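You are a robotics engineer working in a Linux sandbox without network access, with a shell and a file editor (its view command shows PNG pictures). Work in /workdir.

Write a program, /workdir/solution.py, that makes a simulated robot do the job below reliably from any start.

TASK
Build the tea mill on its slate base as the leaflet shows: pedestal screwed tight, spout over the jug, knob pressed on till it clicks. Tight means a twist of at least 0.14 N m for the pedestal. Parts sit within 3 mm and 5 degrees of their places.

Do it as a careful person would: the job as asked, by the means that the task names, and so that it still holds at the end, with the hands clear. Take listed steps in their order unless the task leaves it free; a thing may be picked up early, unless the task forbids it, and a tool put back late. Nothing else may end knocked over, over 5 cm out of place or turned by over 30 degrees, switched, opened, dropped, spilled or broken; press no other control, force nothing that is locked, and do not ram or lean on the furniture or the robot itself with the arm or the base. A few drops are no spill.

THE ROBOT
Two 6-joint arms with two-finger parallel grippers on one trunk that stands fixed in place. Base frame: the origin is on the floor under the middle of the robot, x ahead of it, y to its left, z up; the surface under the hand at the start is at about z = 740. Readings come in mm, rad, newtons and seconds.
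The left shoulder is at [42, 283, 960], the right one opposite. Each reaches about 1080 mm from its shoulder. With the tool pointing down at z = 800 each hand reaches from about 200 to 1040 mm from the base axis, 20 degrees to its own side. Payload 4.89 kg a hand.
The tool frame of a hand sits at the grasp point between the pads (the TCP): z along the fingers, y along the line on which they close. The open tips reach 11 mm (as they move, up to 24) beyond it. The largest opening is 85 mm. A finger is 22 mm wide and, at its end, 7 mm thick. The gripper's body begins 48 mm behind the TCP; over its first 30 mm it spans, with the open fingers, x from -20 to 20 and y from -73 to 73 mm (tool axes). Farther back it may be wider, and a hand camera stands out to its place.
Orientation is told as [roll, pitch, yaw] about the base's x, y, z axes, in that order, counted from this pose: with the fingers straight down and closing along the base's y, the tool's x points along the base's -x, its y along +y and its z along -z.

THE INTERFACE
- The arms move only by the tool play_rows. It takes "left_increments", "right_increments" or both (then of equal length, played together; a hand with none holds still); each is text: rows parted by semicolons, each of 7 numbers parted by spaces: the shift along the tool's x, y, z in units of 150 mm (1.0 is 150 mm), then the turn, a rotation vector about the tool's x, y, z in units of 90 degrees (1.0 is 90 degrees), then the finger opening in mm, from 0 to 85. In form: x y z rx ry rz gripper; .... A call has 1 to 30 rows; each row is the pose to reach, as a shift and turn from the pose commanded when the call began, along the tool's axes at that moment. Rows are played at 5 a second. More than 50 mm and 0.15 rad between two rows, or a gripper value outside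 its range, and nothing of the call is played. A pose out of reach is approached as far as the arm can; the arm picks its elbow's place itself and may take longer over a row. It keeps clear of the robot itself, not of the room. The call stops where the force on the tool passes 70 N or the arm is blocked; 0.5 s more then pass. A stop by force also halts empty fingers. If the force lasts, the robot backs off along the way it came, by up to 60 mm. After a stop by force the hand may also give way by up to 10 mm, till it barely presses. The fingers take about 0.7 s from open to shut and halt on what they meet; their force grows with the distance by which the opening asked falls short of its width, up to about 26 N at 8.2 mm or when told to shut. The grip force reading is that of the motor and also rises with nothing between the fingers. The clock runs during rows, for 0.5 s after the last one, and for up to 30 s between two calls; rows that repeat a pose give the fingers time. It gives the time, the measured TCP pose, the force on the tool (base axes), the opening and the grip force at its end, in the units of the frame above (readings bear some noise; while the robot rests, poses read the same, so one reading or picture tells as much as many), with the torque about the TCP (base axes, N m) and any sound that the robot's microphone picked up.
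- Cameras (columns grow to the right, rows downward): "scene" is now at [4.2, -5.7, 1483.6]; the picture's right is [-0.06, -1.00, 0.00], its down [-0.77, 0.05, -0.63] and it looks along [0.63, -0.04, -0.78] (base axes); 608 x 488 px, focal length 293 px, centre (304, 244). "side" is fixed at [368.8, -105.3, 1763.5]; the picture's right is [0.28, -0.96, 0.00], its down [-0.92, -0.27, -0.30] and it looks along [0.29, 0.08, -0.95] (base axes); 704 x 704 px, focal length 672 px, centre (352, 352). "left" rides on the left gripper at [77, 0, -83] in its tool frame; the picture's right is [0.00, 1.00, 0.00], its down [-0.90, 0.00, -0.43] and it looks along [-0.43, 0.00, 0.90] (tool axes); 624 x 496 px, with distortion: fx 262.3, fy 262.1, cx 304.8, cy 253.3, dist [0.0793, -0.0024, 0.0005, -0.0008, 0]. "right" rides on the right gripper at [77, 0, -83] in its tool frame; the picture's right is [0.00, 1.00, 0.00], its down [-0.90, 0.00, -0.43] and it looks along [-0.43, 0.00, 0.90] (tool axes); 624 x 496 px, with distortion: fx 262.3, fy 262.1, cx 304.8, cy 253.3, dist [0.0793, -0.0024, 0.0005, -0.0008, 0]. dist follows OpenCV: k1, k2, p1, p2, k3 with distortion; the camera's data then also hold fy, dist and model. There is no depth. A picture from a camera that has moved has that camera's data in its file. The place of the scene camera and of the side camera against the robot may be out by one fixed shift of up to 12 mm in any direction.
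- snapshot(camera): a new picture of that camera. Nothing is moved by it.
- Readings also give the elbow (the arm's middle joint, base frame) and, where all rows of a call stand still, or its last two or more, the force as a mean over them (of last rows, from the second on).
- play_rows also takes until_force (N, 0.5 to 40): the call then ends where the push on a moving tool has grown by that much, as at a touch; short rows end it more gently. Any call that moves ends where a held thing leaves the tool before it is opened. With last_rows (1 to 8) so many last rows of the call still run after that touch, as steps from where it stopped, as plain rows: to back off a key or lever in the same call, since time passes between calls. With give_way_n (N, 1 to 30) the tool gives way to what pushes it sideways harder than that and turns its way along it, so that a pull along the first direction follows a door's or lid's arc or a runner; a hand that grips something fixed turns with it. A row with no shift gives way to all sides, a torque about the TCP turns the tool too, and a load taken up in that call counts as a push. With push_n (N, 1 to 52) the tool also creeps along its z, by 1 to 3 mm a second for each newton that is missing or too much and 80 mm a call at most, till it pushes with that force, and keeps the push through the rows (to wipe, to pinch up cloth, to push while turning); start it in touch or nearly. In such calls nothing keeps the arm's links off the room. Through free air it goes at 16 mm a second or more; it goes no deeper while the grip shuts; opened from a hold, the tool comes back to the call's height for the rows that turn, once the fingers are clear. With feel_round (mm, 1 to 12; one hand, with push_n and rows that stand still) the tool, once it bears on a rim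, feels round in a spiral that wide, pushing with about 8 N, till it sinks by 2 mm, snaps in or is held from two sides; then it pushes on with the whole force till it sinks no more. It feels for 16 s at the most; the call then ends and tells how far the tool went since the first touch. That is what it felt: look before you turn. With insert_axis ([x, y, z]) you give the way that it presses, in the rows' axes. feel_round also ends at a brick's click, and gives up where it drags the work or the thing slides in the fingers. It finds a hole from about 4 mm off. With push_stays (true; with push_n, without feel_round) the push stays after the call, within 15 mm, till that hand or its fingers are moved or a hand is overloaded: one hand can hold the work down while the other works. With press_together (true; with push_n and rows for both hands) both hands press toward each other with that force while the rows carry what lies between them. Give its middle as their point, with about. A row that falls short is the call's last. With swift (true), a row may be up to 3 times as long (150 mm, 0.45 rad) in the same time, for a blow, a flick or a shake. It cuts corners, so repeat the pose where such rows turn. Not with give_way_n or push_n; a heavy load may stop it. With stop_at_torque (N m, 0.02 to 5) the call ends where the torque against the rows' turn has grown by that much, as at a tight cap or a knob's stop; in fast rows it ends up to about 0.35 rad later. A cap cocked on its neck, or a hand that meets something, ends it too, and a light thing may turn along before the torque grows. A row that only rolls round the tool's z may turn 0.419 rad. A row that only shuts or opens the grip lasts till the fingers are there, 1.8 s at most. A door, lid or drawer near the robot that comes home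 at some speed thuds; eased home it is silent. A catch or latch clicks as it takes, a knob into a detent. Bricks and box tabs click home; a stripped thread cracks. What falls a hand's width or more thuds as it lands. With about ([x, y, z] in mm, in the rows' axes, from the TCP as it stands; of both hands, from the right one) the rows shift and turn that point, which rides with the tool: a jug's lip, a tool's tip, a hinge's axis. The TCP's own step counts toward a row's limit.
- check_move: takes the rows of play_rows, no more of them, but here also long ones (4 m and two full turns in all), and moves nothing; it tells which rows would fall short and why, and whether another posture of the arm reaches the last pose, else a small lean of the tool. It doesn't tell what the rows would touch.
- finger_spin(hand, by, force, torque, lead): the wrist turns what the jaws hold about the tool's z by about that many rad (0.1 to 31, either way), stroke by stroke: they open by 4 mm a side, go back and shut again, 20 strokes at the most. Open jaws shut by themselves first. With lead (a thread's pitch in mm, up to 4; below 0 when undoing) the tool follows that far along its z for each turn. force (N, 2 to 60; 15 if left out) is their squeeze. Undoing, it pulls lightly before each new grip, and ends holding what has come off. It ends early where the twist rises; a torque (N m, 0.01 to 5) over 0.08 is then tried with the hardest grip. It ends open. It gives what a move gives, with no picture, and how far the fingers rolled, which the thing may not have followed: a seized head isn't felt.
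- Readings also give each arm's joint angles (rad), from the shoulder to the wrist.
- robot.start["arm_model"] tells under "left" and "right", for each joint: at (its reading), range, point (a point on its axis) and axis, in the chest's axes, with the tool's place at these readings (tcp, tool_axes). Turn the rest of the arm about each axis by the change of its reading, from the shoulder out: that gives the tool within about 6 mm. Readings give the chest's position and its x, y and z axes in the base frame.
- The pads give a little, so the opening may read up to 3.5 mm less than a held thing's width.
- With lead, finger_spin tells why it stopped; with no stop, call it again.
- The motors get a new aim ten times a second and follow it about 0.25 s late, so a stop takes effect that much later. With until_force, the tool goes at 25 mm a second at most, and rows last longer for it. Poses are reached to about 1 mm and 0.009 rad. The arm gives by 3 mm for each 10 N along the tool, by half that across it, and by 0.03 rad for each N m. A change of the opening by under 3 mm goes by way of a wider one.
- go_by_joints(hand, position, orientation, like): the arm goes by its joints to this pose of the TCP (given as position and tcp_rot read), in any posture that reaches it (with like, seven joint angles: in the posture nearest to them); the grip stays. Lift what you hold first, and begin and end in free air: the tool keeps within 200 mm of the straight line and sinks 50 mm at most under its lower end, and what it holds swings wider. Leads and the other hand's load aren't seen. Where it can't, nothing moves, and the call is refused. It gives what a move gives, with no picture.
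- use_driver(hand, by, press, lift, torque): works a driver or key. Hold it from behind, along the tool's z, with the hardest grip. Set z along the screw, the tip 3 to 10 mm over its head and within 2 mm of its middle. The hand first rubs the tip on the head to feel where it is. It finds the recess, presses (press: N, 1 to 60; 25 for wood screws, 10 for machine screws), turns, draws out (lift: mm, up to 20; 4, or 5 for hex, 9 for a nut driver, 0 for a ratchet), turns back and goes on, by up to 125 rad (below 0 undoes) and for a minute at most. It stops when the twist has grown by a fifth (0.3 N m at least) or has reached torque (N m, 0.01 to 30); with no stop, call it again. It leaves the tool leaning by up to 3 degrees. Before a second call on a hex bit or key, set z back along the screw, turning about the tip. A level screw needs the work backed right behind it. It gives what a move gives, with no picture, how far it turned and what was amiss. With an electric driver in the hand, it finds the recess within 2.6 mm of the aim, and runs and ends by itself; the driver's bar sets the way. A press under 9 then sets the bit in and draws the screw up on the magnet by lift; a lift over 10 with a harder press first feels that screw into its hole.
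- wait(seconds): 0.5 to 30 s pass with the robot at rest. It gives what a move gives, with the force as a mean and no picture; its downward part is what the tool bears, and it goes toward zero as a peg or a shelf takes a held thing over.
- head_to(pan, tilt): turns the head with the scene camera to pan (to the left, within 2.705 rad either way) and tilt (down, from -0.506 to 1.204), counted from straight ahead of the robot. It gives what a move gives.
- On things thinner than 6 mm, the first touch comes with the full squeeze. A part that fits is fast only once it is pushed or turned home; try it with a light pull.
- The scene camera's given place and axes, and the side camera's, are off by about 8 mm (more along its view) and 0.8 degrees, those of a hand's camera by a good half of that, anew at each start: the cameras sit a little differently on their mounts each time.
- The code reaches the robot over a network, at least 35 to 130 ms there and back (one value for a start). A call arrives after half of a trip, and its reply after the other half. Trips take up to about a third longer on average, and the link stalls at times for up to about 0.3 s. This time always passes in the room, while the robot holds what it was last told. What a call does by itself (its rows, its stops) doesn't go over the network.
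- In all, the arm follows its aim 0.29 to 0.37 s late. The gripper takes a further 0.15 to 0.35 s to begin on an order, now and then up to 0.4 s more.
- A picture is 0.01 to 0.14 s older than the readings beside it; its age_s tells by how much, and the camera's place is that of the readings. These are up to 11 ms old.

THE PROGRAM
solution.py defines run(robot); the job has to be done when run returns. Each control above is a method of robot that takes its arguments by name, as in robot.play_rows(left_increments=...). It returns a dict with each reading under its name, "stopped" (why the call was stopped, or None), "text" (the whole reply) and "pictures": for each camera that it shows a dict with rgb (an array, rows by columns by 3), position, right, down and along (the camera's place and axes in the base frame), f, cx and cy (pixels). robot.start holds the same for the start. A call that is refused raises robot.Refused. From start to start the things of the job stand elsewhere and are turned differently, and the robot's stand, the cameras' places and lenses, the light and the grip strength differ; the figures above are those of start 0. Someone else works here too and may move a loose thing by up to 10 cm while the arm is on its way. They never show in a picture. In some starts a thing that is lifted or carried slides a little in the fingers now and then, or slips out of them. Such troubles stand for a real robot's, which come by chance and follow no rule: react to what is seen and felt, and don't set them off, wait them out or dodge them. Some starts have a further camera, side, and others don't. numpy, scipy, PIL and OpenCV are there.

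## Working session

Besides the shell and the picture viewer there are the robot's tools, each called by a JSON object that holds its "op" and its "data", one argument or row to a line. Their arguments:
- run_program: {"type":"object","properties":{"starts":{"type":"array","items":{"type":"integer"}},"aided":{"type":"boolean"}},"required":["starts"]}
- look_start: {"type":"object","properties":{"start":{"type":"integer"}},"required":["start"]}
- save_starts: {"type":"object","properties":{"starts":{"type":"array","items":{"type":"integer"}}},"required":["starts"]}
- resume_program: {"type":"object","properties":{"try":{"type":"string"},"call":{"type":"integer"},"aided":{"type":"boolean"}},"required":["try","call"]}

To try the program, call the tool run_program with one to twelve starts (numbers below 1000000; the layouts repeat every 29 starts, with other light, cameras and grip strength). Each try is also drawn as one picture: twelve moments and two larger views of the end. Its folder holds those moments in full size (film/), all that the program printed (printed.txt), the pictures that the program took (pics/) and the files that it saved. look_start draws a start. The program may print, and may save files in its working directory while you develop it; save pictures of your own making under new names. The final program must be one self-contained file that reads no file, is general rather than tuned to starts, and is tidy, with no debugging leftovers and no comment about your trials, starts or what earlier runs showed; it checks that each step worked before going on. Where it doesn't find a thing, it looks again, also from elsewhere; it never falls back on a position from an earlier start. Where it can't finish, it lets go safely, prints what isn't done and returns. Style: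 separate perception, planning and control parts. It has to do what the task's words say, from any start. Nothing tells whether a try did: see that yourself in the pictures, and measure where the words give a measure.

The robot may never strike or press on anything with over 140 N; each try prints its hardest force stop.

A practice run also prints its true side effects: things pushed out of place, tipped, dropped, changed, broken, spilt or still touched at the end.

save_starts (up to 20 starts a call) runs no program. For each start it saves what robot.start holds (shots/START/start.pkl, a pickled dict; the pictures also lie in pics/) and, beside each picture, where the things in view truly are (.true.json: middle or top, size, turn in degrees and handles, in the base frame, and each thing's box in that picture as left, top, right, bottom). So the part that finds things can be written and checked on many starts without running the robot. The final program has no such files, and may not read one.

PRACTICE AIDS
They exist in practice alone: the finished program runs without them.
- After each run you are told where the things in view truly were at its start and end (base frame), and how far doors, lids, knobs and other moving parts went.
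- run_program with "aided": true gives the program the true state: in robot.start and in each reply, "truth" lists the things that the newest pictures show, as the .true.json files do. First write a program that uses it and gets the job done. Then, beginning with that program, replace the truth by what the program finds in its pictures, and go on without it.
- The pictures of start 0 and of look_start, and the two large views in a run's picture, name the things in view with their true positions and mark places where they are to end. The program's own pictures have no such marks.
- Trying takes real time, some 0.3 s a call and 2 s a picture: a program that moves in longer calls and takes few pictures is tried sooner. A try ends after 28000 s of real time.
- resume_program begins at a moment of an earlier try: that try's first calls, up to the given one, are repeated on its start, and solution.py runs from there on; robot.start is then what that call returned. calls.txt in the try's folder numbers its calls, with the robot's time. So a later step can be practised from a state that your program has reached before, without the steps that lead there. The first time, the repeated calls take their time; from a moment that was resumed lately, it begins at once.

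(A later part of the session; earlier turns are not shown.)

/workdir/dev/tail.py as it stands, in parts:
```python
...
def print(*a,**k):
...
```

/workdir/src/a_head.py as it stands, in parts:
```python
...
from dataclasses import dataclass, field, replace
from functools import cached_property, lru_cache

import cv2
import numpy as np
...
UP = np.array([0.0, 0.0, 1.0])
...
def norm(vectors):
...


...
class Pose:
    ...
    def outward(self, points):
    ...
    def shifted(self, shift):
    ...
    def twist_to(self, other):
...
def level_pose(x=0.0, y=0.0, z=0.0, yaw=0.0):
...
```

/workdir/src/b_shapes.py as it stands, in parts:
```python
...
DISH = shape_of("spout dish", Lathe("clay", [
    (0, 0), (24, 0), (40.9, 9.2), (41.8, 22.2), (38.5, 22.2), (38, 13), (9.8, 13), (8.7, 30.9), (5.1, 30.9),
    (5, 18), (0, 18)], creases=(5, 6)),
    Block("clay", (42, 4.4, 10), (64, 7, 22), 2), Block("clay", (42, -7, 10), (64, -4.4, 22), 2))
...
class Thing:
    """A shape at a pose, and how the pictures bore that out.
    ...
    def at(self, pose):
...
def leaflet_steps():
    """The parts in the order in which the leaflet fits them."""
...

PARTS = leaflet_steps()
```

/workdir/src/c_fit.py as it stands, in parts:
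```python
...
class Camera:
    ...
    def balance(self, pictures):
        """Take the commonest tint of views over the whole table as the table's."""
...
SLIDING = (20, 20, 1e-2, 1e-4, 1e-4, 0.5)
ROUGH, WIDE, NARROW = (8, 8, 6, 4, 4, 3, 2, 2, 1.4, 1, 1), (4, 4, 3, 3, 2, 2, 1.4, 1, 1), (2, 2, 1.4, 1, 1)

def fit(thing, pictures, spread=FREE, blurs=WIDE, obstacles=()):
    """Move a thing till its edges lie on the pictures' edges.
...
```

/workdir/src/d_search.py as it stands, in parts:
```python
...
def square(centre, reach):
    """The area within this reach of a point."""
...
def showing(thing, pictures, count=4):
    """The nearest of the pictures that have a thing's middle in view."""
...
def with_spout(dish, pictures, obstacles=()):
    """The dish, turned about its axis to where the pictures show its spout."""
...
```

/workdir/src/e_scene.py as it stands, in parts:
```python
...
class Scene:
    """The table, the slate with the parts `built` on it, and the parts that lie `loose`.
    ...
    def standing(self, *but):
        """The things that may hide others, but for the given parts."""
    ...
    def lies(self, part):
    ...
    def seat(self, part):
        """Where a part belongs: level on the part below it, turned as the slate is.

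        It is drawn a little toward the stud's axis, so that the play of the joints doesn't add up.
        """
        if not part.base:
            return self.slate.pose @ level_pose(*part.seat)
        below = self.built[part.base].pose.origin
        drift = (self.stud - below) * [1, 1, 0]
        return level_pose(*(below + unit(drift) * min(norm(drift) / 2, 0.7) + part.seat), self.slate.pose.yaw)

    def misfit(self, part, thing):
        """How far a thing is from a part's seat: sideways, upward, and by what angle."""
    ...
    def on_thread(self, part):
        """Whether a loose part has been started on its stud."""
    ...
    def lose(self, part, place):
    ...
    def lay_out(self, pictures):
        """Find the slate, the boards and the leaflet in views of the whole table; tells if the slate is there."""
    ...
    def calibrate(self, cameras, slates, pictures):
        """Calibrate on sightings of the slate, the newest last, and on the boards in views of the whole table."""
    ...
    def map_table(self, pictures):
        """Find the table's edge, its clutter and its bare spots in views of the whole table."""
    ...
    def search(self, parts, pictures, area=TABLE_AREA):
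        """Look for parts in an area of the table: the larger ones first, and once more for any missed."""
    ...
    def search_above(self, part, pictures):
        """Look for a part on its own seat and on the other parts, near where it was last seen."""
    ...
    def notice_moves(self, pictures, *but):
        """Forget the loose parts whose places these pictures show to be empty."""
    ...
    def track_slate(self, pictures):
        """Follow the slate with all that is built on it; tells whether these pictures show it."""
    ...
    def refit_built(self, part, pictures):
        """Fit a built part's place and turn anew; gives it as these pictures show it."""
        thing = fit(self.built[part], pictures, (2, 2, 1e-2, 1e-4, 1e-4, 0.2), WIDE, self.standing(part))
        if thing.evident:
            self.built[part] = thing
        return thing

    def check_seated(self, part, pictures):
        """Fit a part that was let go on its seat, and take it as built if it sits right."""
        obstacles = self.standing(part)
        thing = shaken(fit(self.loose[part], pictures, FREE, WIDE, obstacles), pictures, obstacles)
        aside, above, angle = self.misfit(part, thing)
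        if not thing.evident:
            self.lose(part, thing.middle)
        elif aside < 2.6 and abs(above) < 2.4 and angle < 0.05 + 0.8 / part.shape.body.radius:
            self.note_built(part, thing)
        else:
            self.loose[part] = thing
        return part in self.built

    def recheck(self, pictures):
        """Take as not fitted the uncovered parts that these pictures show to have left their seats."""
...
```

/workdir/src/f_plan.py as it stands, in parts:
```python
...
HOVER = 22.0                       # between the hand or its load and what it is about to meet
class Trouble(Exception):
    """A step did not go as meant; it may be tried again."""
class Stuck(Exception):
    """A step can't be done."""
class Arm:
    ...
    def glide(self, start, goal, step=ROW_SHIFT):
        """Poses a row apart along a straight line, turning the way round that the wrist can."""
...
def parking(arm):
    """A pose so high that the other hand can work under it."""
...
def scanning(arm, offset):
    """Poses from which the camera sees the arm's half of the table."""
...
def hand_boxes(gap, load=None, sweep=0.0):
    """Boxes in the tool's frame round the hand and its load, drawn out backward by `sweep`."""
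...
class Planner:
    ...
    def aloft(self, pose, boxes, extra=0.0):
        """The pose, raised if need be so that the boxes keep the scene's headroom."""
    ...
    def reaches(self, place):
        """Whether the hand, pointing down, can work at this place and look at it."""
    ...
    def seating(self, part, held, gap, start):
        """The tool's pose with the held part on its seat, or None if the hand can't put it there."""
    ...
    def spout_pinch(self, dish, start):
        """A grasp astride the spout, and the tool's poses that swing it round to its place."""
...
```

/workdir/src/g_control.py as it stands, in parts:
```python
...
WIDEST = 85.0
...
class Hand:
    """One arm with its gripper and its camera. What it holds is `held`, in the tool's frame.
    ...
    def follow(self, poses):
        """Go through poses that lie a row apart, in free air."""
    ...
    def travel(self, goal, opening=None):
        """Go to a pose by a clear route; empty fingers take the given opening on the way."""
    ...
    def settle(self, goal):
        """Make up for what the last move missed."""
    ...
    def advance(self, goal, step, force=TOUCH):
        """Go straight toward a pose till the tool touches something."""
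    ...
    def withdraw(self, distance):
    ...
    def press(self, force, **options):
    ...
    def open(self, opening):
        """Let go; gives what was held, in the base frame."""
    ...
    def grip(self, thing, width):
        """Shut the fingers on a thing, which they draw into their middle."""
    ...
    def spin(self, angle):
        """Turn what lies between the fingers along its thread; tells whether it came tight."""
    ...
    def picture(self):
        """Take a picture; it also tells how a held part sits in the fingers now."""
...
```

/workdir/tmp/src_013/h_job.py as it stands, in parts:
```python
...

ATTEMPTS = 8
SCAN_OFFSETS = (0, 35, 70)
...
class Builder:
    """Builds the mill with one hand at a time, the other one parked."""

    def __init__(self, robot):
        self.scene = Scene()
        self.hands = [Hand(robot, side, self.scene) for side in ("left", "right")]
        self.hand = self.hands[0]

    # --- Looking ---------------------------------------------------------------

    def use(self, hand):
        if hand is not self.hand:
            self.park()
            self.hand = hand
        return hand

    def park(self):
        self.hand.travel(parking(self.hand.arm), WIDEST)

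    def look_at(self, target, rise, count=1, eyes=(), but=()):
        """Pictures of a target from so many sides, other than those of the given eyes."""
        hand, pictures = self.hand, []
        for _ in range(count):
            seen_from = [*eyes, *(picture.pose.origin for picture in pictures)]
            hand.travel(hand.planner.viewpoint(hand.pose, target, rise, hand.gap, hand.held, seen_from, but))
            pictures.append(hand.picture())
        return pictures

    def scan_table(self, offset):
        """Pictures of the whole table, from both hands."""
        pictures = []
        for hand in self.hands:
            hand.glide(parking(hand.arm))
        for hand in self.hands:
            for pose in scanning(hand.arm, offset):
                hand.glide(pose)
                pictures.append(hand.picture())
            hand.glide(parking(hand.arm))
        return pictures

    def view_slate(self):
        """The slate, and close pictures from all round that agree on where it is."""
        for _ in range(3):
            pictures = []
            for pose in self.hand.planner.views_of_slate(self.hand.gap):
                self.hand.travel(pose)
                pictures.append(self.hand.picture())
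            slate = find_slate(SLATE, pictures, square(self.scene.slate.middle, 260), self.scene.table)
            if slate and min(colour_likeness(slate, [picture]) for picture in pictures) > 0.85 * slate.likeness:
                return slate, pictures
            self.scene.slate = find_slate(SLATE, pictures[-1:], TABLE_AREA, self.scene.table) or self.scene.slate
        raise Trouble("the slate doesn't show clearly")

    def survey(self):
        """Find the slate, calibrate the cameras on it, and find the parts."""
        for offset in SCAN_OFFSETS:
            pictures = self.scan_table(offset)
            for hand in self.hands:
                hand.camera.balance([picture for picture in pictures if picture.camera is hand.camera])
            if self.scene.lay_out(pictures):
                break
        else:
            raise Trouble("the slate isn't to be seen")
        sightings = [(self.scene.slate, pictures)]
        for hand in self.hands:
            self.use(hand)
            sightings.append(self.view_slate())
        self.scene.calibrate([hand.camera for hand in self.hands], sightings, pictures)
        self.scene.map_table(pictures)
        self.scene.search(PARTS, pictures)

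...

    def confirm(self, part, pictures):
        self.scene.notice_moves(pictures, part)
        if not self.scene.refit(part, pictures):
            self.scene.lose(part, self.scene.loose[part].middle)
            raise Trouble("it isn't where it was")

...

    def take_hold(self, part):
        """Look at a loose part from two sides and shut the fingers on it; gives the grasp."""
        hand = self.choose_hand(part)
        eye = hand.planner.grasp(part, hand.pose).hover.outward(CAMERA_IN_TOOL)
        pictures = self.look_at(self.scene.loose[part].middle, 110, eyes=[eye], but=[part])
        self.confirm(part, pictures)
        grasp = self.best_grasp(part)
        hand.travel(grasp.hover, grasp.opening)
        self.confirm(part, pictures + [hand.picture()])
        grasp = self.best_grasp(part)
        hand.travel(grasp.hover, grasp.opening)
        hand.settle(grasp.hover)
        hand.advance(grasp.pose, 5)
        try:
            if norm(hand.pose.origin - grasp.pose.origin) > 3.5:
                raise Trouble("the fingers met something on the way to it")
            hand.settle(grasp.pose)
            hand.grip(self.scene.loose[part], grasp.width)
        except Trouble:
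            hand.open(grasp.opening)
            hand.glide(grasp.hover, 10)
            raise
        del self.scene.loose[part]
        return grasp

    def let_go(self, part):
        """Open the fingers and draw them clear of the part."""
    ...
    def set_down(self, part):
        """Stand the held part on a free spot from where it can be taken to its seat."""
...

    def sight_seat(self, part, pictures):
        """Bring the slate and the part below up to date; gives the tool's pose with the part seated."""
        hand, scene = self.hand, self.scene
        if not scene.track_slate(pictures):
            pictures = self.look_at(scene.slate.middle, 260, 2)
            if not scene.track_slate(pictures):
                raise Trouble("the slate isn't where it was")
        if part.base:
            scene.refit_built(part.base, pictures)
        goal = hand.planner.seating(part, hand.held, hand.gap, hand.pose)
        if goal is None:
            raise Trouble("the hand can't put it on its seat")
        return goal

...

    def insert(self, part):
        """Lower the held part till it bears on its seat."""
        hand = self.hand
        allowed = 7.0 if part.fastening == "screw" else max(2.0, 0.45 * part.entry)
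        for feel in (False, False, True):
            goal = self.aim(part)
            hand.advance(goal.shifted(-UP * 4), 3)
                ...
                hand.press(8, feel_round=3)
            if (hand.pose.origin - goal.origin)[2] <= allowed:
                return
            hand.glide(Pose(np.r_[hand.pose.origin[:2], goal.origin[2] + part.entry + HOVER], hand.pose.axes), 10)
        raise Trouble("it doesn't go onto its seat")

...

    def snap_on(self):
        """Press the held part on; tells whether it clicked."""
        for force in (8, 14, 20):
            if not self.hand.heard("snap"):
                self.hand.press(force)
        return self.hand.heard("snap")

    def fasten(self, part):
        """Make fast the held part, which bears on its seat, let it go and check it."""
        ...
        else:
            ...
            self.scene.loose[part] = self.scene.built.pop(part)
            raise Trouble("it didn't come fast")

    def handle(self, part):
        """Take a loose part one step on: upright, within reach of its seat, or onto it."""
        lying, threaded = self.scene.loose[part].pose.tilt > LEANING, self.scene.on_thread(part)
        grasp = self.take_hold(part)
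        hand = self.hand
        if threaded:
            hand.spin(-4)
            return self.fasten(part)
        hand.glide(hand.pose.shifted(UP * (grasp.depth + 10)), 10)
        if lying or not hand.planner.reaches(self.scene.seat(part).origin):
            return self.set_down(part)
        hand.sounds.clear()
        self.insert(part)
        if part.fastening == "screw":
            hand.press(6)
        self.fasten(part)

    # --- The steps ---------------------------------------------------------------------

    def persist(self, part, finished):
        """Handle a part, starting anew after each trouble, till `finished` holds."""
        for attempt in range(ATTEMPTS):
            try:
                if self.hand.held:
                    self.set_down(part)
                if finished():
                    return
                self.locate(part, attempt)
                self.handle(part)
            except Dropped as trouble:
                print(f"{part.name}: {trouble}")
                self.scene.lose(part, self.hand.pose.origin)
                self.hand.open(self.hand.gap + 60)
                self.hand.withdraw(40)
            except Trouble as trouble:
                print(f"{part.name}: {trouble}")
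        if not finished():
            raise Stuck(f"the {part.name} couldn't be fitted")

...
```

```bash
cd /workdir && python3 - <<'E'
def sub(f,a,b):
    s=open(f).read(); assert s.count(a)==1,(f,a,s.count(a)); open(f,'w').write(s.replace(a,b))
def between(f,a,b,new):
    s=open(f).read(); i=s.index(a); j=s.index(b,i) if b else len(s); open(f,'w').write(s[:i]+new+s[j:])
f='src/e_scene.py'
sub(f,'''        below = self.built[part.base].pose.origin
''','''        below = (self.built[part.base].pose if part.base in self.built else self.seat(part.base)).origin
''')
sub(f,'''    def check_seated(self''','''    def spout_error(self, dish, pictures):
        """Find anew where the built dish's spout points; gives the angle by which it is off."""
        expected = self.refit_built(dish, pictures)
        yaw = with_spout(expected, pictures, self.standing(dish)).pose.yaw
        turned = fit(expected.at(level_pose(*expected.pose.origin, yaw)), pictures, SEATED, WIDE, self.standing(dish))
        if turned.quality > expected.quality:
            self.built[dish] = turned
        return self.misfit(dish, self.built[dish])[2]

    def check_seated(self''')
sub(f,'''pictures, (2, 2, 1e-2, 1e-4, 1e-4, 0.2), WIDE,''','''pictures, SEATED, WIDE,''')
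sub('src/c_fit.py','''ROUGH, WIDE, NARROW =''','''SEATED = (2, 2, 1e-2, 1e-4, 1e-4, 0.2)
ROUGH, WIDE, NARROW =''')
sub('src/b_shapes.py','''PARTS = leaflet_steps()
''','''PARTS = leaflet_steps()
SPOUT_DISH = next(part for part in PARTS if part.shape is DISH)
''')
f='src/h_job.py'
between(f,'ATTEMPTS = 8','    # --- Looking','''ATTEMPTS = 10
SCAN_OFFSETS = (0, 35, 70)
FINGER_ROOM = 9.0                  # how much wider than a part the fingers open to let it go
SPOUT_PLAY = 0.04


class Builder:
    """Builds the mill with one hand at a time, the other one parked."""

    def __init__(self, robot):
        self.scene = Scene()
        self.sounds = []
        self.hands = [Hand(robot, side, self.scene, self.sounds) for side in ("left", "right")]
        self.hand = self.hands[0]
        self.carried = None
        self.attempts = Counter()
        self.scan_offsets = cycle(SCAN_OFFSETS)

    def use(self, hand):
        if hand is not self.hand:
            self.park()
            self.hand = hand
        return hand

    def park(self):
        self.hand.travel(parking(self.hand.arm), WIDEST)

    def heard(self, sound):
        return any(sound in line for line in self.sounds)

''')
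between(f,'    def use(self, hand):\n        if hand is not self.hand:\n            self.park()\n            self.hand = hand\n        return hand\n\n    def park(self):\n        self.hand.travel(parking(self.hand.arm), WIDEST)\n\n    def look_at','    def look_at','')
between(f,'    def scan_table(','    def view_slate(','''    def scan_table(self):
        """Pictures of the whole table from both hands, each time from other places."""
        pictures, offset = [], next(self.scan_offsets)
        for hand in self.hands:
            hand.glide(parking(hand.arm))
        for hand in self.hands:
            for pose in scanning(hand.arm, offset):
                hand.glide(pose)
                pictures.append(hand.picture())
            hand.glide(parking(hand.arm))
        return pictures

''')
between(f,'    def survey(','    def confirm(','''    def calibrate(self, pictures):
        """Calibrate both cameras on close views of the slate and on these views of the table."""
        sightings = [(self.scene.slate, pictures)]
        for hand in self.hands:
            self.use(hand)
            sightings.append(self.view_slate())
        self.scene.calibrate([hand.camera for hand in self.hands], sightings, pictures)

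    def survey(self):
        """Find the slate, calibrate the cameras, and find the parts."""
        for _ in SCAN_OFFSETS:
            pictures = self.scan_table()
            for hand in self.hands:
                hand.camera.balance([picture for picture in pictures if picture.camera is hand.camera])
            if self.scene.lay_out(pictures):
                break
        else:
            raise Trouble("the slate isn't to be seen")
        self.calibrate(pictures)
        self.scene.map_table(pictures)
        self.scene.search(PARTS, pictures)

    def look_round(self, part):
        """Look for a part round about where it was last seen, and for what it may have upset there."""
        scene, place = self.scene, np.r_[self.scene.last_seen[part][:2], self.scene.table]
        self.use(min(self.hands, key=lambda hand: norm(hand.arm.shoulder - place) - 150 * (hand is self.hand)))
        pictures = self.look_at(place, 190, 4)
        scene.notice_moves(pictures)
        scene.track_slate(pictures)
        scene.search([part], pictures, square(place, 220))
        if part not in scene.loose:
            scene.search_above(part, pictures)
        if not scene.last_seen:
            scene.recheck(pictures)

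    def find_strays(self):
        """Find again the parts that have gone astray: near their last places, or else anywhere."""
        scene, sought = self.scene, set()
        while strays := [part for part in scene.last_seen if part not in sought]:
            sought.add(strays[0])
            self.look_round(strays[0])
        if any(part not in scene.loose for part in scene.missing()):
            self.park()
            pictures = self.scan_table()
            scene.track_slate(showing(scene.slate, pictures))
            scene.search(scene.missing(), pictures)

''')
sub(f,'''        del self.scene.loose[part]
        return grasp
''','''        del self.scene.loose[part]
        self.carried = part
        return grasp
''')
between(f,'    def sight_seat(','    def insert(','''    def seated_pose(self, part):
        """The tool's pose with the held part on its seat."""
        hand = self.hand
        goal = hand.planner.seating(part, hand.held, hand.gap, hand.pose)
        if goal is None:
            raise Trouble("the hand can't put it on its seat")
        return goal

    def sight_seat(self, part):
        """Bring the held part, the slate and the part below up to date."""
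        scene, pictures = self.scene, [self.hand.picture()]
        if not scene.track_slate(pictures):
            pictures = self.look_at(scene.slate.middle, 260, 2)
            if not scene.track_slate(pictures):
                raise Trouble("the slate isn't where it was")
        if part.base:
            scene.refit_built(part.base, pictures)

    def aim(self, part):
        """Bring the held part just over its seat; gives the tool's pose with the part seated."""
        hand, rise = self.hand, UP * (part.entry + HOVER)
        hover = hand.planner.aloft(self.seated_pose(part).shifted(rise), hand_boxes(hand.gap, hand.held))
        for _ in range(5):
            hand.travel(hover)
            self.sight_seat(part)
            goal = self.seated_pose(part)
            hover = goal.shifted(rise)
            if norm(hand.pose.twist_to(hover) * [1, 1, 0.4, 50, 50, 25]) < 4:
                mouth = goal.shifted(UP * (part.entry + 3))
                hand.glide(mouth, 8)
                hand.settle(mouth)
                return goal
        raise Trouble("its seat doesn't keep still")

''')
sub(f,'''            if (hand.pose.origin - goal.origin)[2] <= allowed:
''','''            if (hand.pose.origin - goal.origin)[2] <= allowed or self.heard("snap"):
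''')
between(f,'    def snap_on(','    def fasten(','''    def snap_on(self):
        """Press the held part on; tells whether it has clicked."""
        for force in (8, 14, 20):
            if not self.heard("snap"):
                self.hand.press(force)
        return self.heard("snap")

''')
between(f,'''            raise Trouble("it didn't come fast")''',None,'''            raise Trouble("it didn't come fast")
        self.sounds.clear()
        for hand in self.hands:
            hand.planner.setbacks.clear()

    def handle(self, part):
        """Take a loose part one step on: upright, within reach of its seat, or onto it."""
        if part not in self.scene.loose:
            raise Trouble("it isn't to be seen")
        lying, threaded = self.scene.lies(part), self.scene.on_thread(part)
        grasp = self.take_hold(part)
        hand = self.hand
        if threaded:
            hand.spin(-4)
            return self.fasten(part)
        hand.glide(hand.pose.shifted(UP * (grasp.depth + 10)), 10)
        if lying or not hand.planner.reaches(self.scene.seat(part).origin):
            return self.set_down(part)
        self.insert(part)
        if part.fastening == "screw":
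            hand.press(6)
        self.fasten(part)

    def turn_spout(self):
        """Take the spout between the fingers and swing it over the jug."""
        pinches = {hand: hand.planner.spout_pinch(SPOUT_DISH, hand.pose) for hand in self.hands}
        hand = self.use(min(pinches, key=lambda hand: pinches[hand][0].cost))
        pinch, arc = pinches[hand]
        if pinch.cost >= 100:
            raise Trouble("the fingers can't get at the spout")
        self.go_astride(pinch)
        hand.open(pinch.width)
        hand.follow(arc + arc[-1:])
        hand.settle(arc[-1])
        hand.open(pinch.opening)
        hand.withdraw(pinch.depth + HOVER)
        self.scene.built[SPOUT_DISH] = Thing(DISH, self.scene.seat(SPOUT_DISH))

    def review(self):
        """Look over the whole mill and turn its spout if need be; tells whether all was in place."""
        scene = self.scene
        pictures = self.look_at(scene.seat(SPOUT_DISH).outward([55, 0, 22]), 150, 3, but=[SPOUT_DISH])
        if not scene.track_slate(pictures):
            raise Trouble("the slate isn't where it was")
        scene.recheck(pictures)
        if scene.missing():
            return False
        if scene.spout_error(SPOUT_DISH, pictures) > SPOUT_PLAY:
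            self.turn_spout()
            return False
        return True

    # --- The steps ---------------------------------------------------------------------

    def next_part(self):
        """The part to handle next, or None. Lying parts are stood up first; the rest keep the leaflet's order."""
        missing = self.scene.missing()
        lying = [part for part in missing if self.scene.lies(part) and self.attempts[part] < 3]
        return next(iter(lying + missing), None)

    def step(self):
        """Do the next thing that is to be done; tells whether the mill is finished."""
        try:
            if self.hand.held:
                self.set_down(self.carried)
            self.find_strays()
            part = self.next_part()
            if not part:
                return self.review()
            self.handle(part)
            return False
        except Dropped:
            self.scene.lose(self.carried, self.hand.pose.origin)
            self.hand.open(self.hand.gap + 60)
            self.hand.withdraw(40)
            raise

    def build(self):
        """Take step after step, starting anew after each trouble."""
        self.survey()
        finished = False
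        while not finished:
            part = self.next_part()
            name = part.name if part else "mill"
            self.attempts[part] += 1
            if self.attempts[part] > ATTEMPTS:
                raise Stuck(f"the {name} couldn't be brought into place")
            try:
                finished = self.step()
            except Trouble as trouble:
                print(f"{name}: {trouble}")
                self.hand.planner.setbacks.append(self.hand.goal)

    def finish(self):
        """Leave the hands empty and clear, and tell what is missing."""
        try:
            if self.hand.held:
                self.set_down(self.carried)
            if self.scene.slate:
                self.park()
        except Trouble as trouble:
            print(f"The hand couldn't be cleared: {trouble}.")
        if self.scene.missing():
            print("Not fitted:", ", ".join(part.name for part in self.scene.missing()))


def run(robot):
    builder = Builder(robot)
    try:
        builder.build()
        print("The tea mill is built.")
    except (Trouble, Stuck) as trouble:
        print(f"The job isn't done: {trouble}.")
    finally:
        builder.finish()
''')
between(f,'''        hand.travel(grasp.hover, grasp.opening)
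        hand.settle(grasp.hover)''','''        del self.scene.loose[part]''','''        self.go_astride(grasp)
        try:
            hand.grip(self.scene.loose[part], grasp.width)
        except Trouble:
            hand.open(grasp.opening)
            hand.glide(grasp.hover, 10)
            raise
''')
sub(f,'''    def take_hold(self, part):''','''    def go_astride(self, grasp):
        """Bring the open fingers gently down to a grasp's pose; they back off if they meet something."""
        hand = self.hand
        hand.travel(grasp.hover, grasp.opening)
        hand.settle(grasp.hover)
        hand.advance(grasp.pose, 5)
        if norm(hand.pose.origin - grasp.pose.origin) > 3.5:
            hand.glide(grasp.hover, 10)
            raise Trouble("the fingers met something on the way to it")
        hand.settle(grasp.pose)

    def take_hold(self, part):''')
sub('src/a_head.py','from functools import cached_property, lru_cache\n','from functools import cached_property, lru_cache\nfrom itertools import cycle\n')
E
sed -n 1,50p src/h_job.py; python3 -c "
import sys; print(sys.version)"
```

```text
# =============================================================================
# The job
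# =============================================================================

ATTEMPTS = 10
SCAN_OFFSETS = (0, 35, 70)
FINGER_ROOM = 9.0                  # how much wider than a part the fingers open to let it go
SPOUT_PLAY = 0.04


class Builder:
    """Builds the mill with one hand at a time, the other one parked."""

    def __init__(self, robot):
        self.scene = Scene()
        self.sounds = []
        self.hands = [Hand(robot, side, self.scene, self.sounds) for side in ("left", "right")]
        self.hand = self.hands[0]
        self.carried = None
        self.attempts = Counter()
        self.scan_offsets = cycle(SCAN_OFFSETS)

    def use(self, hand):
        if hand is not self.hand:
            self.park()
            self.hand = hand
        return hand

    def park(self):
        self.hand.travel(parking(self.hand.arm), WIDEST)

    def heard(self, sound):
        return any(sound in line for line in self.sounds)

    # --- Looking ---------------------------------------------------------------

    def look_at(self, target, rise, count=1, eyes=(), but=()):
        """Pictures of a target from so many sides, other than those of the given eyes."""
        hand, pictures = self.hand, []
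        for _ in range(count):
            seen_from = [*eyes, *(picture.pose.origin for picture in pictures)]
            hand.travel(hand.planner.viewpoint(hand.pose, target, rise, hand.gap, hand.held, seen_from, but))
            pictures.append(hand.picture())
        return pictures

    def scan_table(self):
        """Pictures of the whole table from both hands, each time from other places."""
        pictures, offset = [], next(self.scan_offsets)
        for hand in self.hands:
            hand.glide(parking(hand.arm))
3.13.15 (main, Aug  5 2026, 12:25:43) [GCC 15.3.0]
```

```bash
cd /workdir && ls && cat build.sh && wc -l src/*.py dev/tail.py && cat dev/tail.py
```

```text
build.sh
dev
pics
runs
shots
solution.py
src
start0
tmp
#!/bin/bash
# ./build.sh [dev]
cd /workdir
cat src/[a-z]_*.py > solution.py
[ "$1" = dev ] && cat dev/tail.py >> solution.py
python3 -c "import runpy; runpy.run_path('solution.py')" && wc -l solution.py
   130 src/a_head.py
   308 src/b_shapes.py
   289 src/c_fit.py
   241 src/d_search.py
   272 src/e_scene.py
   369 src/f_plan.py
   138 src/g_control.py
   397 src/h_job.py
    80 dev/tail.py
  2224 total


# ---- dev logging ----
import pickle as _pk, time as _tm, functools as _ft
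np.set_printoptions(precision=2, suppress=True, linewidth=200)
_KEY={'pedestal':PEDESTAL,'serving jug':JUG,'sipping cup':CUP,'spout dish':DISH,'blue seal ring':RING,'valve core':CORE,'brewing pot':POT,'steel strainer':STRAINER,'brewing pot lid':LID,'wooden knob':KNOB,'slate base':SLATE}
_ST={'n':0,'clock':0,'truth':None,'log':[],'f':None}
def _say(*a):
    print(f"[{_ST['n']} {_ST['clock']:.0f}s]",*a,file=_ST['f'],flush=True)
def _desc(t):
    if t is None: return 'None'
    s=f"{t.shape.name} {t.middle.round(1)} foot {t.pose.origin[2]:.1f} tilt {np.degrees(t.pose.tilt):.1f} yaw {np.degrees(t.pose.yaw):.1f} s {t.support:.2f} l {t.likeness:.2f}"
    tt=[x for x in _ST['truth'] or [] if _KEY.get(x['name']) is t.shape]
    if tt:
        c=t.middle+(11*t.pose.axes[:,0] if t.shape is DISH else 0)
        x=min(tt,key=lambda x:norm(c-x['centre'])); s+=f" | err {(c-x['centre']).round(1)} tilt {x['tilt']} yaw {x['yaw']}"
    return s
class _Proxy:
    def __init__(s,r): s._r=r; s.start=r.start; s.Refused=r.Refused
    def __getattr__(s,name):
        def call(**k):
            try: r=getattr(s._r,name)(**k)
            except s._r.Refused as e:
                _ST['n']+=1; _ST['log'].append((name,k,('refused',str(e)))); _say('REFUSED',e); raise
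            _ST['n']+=1; _ST['clock']=r.get('clock',_ST['clock'])
            if name=='snapshot' and r.get('truth'): _ST['truth']=r['truth']
            q=dict(r); q['pictures']={c:{a:b for a,b in p.items() if a!='rgb'} for c,p in (r.get('pictures') or {}).items()}
            _ST['log'].append((name,k,q))
            ex=[l for l in r['text'].split('\n') if l.startswith(('heard','fingers rolled','the right tool','the left tool'))]
            if r.get('stopped') or ex or 'push_n' in k:
                h='left' if 'left_increments' in k or k.get('hand')=='left' else 'right'
                _say('   ',name,{a:b for a,b in k.items() if 'incr' not in a},(r['stopped'] or '')[:110],ex,r[h+'_position'],'F',r[h+'_wrist_force'],'gap',r[h+'_finger_gap'])
            return r
        return call
def _wrap(cls,name,after=None,before=None):
    f=getattr(cls,name)
    @_ft.wraps(f)
    def g(s,*a,**k):
        if before: _say(before(s,*a))
        r=f(s,*a,**k)
        if after: _say(after(s,r,*a))
        return r
    setattr(cls,name,g)
_wrap(Scene,'search',after=lambda s,r,parts,*a:'search\n'+'\n'.join('      '+p.name+': '+_desc(s.loose.get(p)) for p in parts))
_wrap(Scene,'calibrate',after=lambda s,r,cams,*a:f'table {s.table:.2f} boards {len(s.boards)} leaflet {s.leaflet is not None} '+_desc(s.slate)+' '+str([c.error*[1,1,1,1e3,1e3,1e3] for c in cams]))
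_wrap(Scene,'refit',after=lambda s,r,p,pics:f'  refit {r} '+_desc(s.loose.get(p)))
_wrap(Scene,'lose',after=lambda s,r,p,pl:f'  LOSE {p.name} {pl}')
_wrap(Scene,'track_slate',after=lambda s,r,pics:f'  slate {r} {s.slate.pose.origin} {np.degrees(s.slate.pose.yaw):.2f}')
_wrap(Scene,'refit_built',after=lambda s,r,p,pics:'  base '+_desc(r))
_mis=Scene.misfit
def _cs(s,part,pictures,_f=Scene.check_seated):
    got=[]
    Scene.misfit=lambda s,p,t:(got.append((_mis(s,p,t),t)),got[-1][0])[1]
    r=_f(s,part,pictures); Scene.misfit=_mis
    _say('  CHECK',r,np.array(got[-1][0])*[1,1,57.3] if got else '',_desc(got[-1][1]) if got else '')
    return r
Scene.check_seated=_cs
_wrap(Builder,'handle',before=lambda s,p:'HANDLE '+p.name)
_wrap(Builder,'set_down',before=lambda s,p:'SET DOWN '+p.name)
_wrap(Builder,'look_round',before=lambda s,p:'LOOK ROUND '+p.name)
_wrap(Builder,'take_hold',after=lambda s,g,p:f'  held by {s.hand.side} cost {g.cost:.2f} gap {s.hand.gap} at {s.hand.held.pose.origin} axis {s.hand.held.pose.axis}')
_wrap(Builder,'aim',after=lambda s,g,p:f'  aimed {g.origin} off {s.hand.pose.origin-g.origin}')
_wrap(Builder,'fasten',before=lambda s,p:f'  FASTEN foot off {s.hand.load.pose.origin-s.scene.seat(p).origin if s.hand.held else None}')
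_ih=in_hand
def in_hand(held,pic):
    r=_ih(held,pic)
    _say('  in hand',None if r is None else f'{(r.pose.origin-held.pose.origin)} dtilt {np.degrees(np.arccos(min(1,r.pose.axis@held.pose.axis))):.1f} gap {pic.boxes[0,0,1]*2:.1f} '+_desc(r.at(pic.tool@r.pose)))
    return r
_print=print
def print(*a,**k):
    if 'file' not in k: _say('PRINT',*a)
    _print(*a,**k)
_run=run
def run(robot,logname='log.txt',dump=True):
    _ST['f']=open(logname,'w'); t0=_tm.process_time()
    try: _run(_Proxy(robot))
    finally:
        _say('cpu',round(_tm.process_time()-t0))
        st=dict(robot.start); st.pop('pictures',None)
        if dump: _pk.dump((st,_ST['log']),open('replies.pkl','wb'))
```

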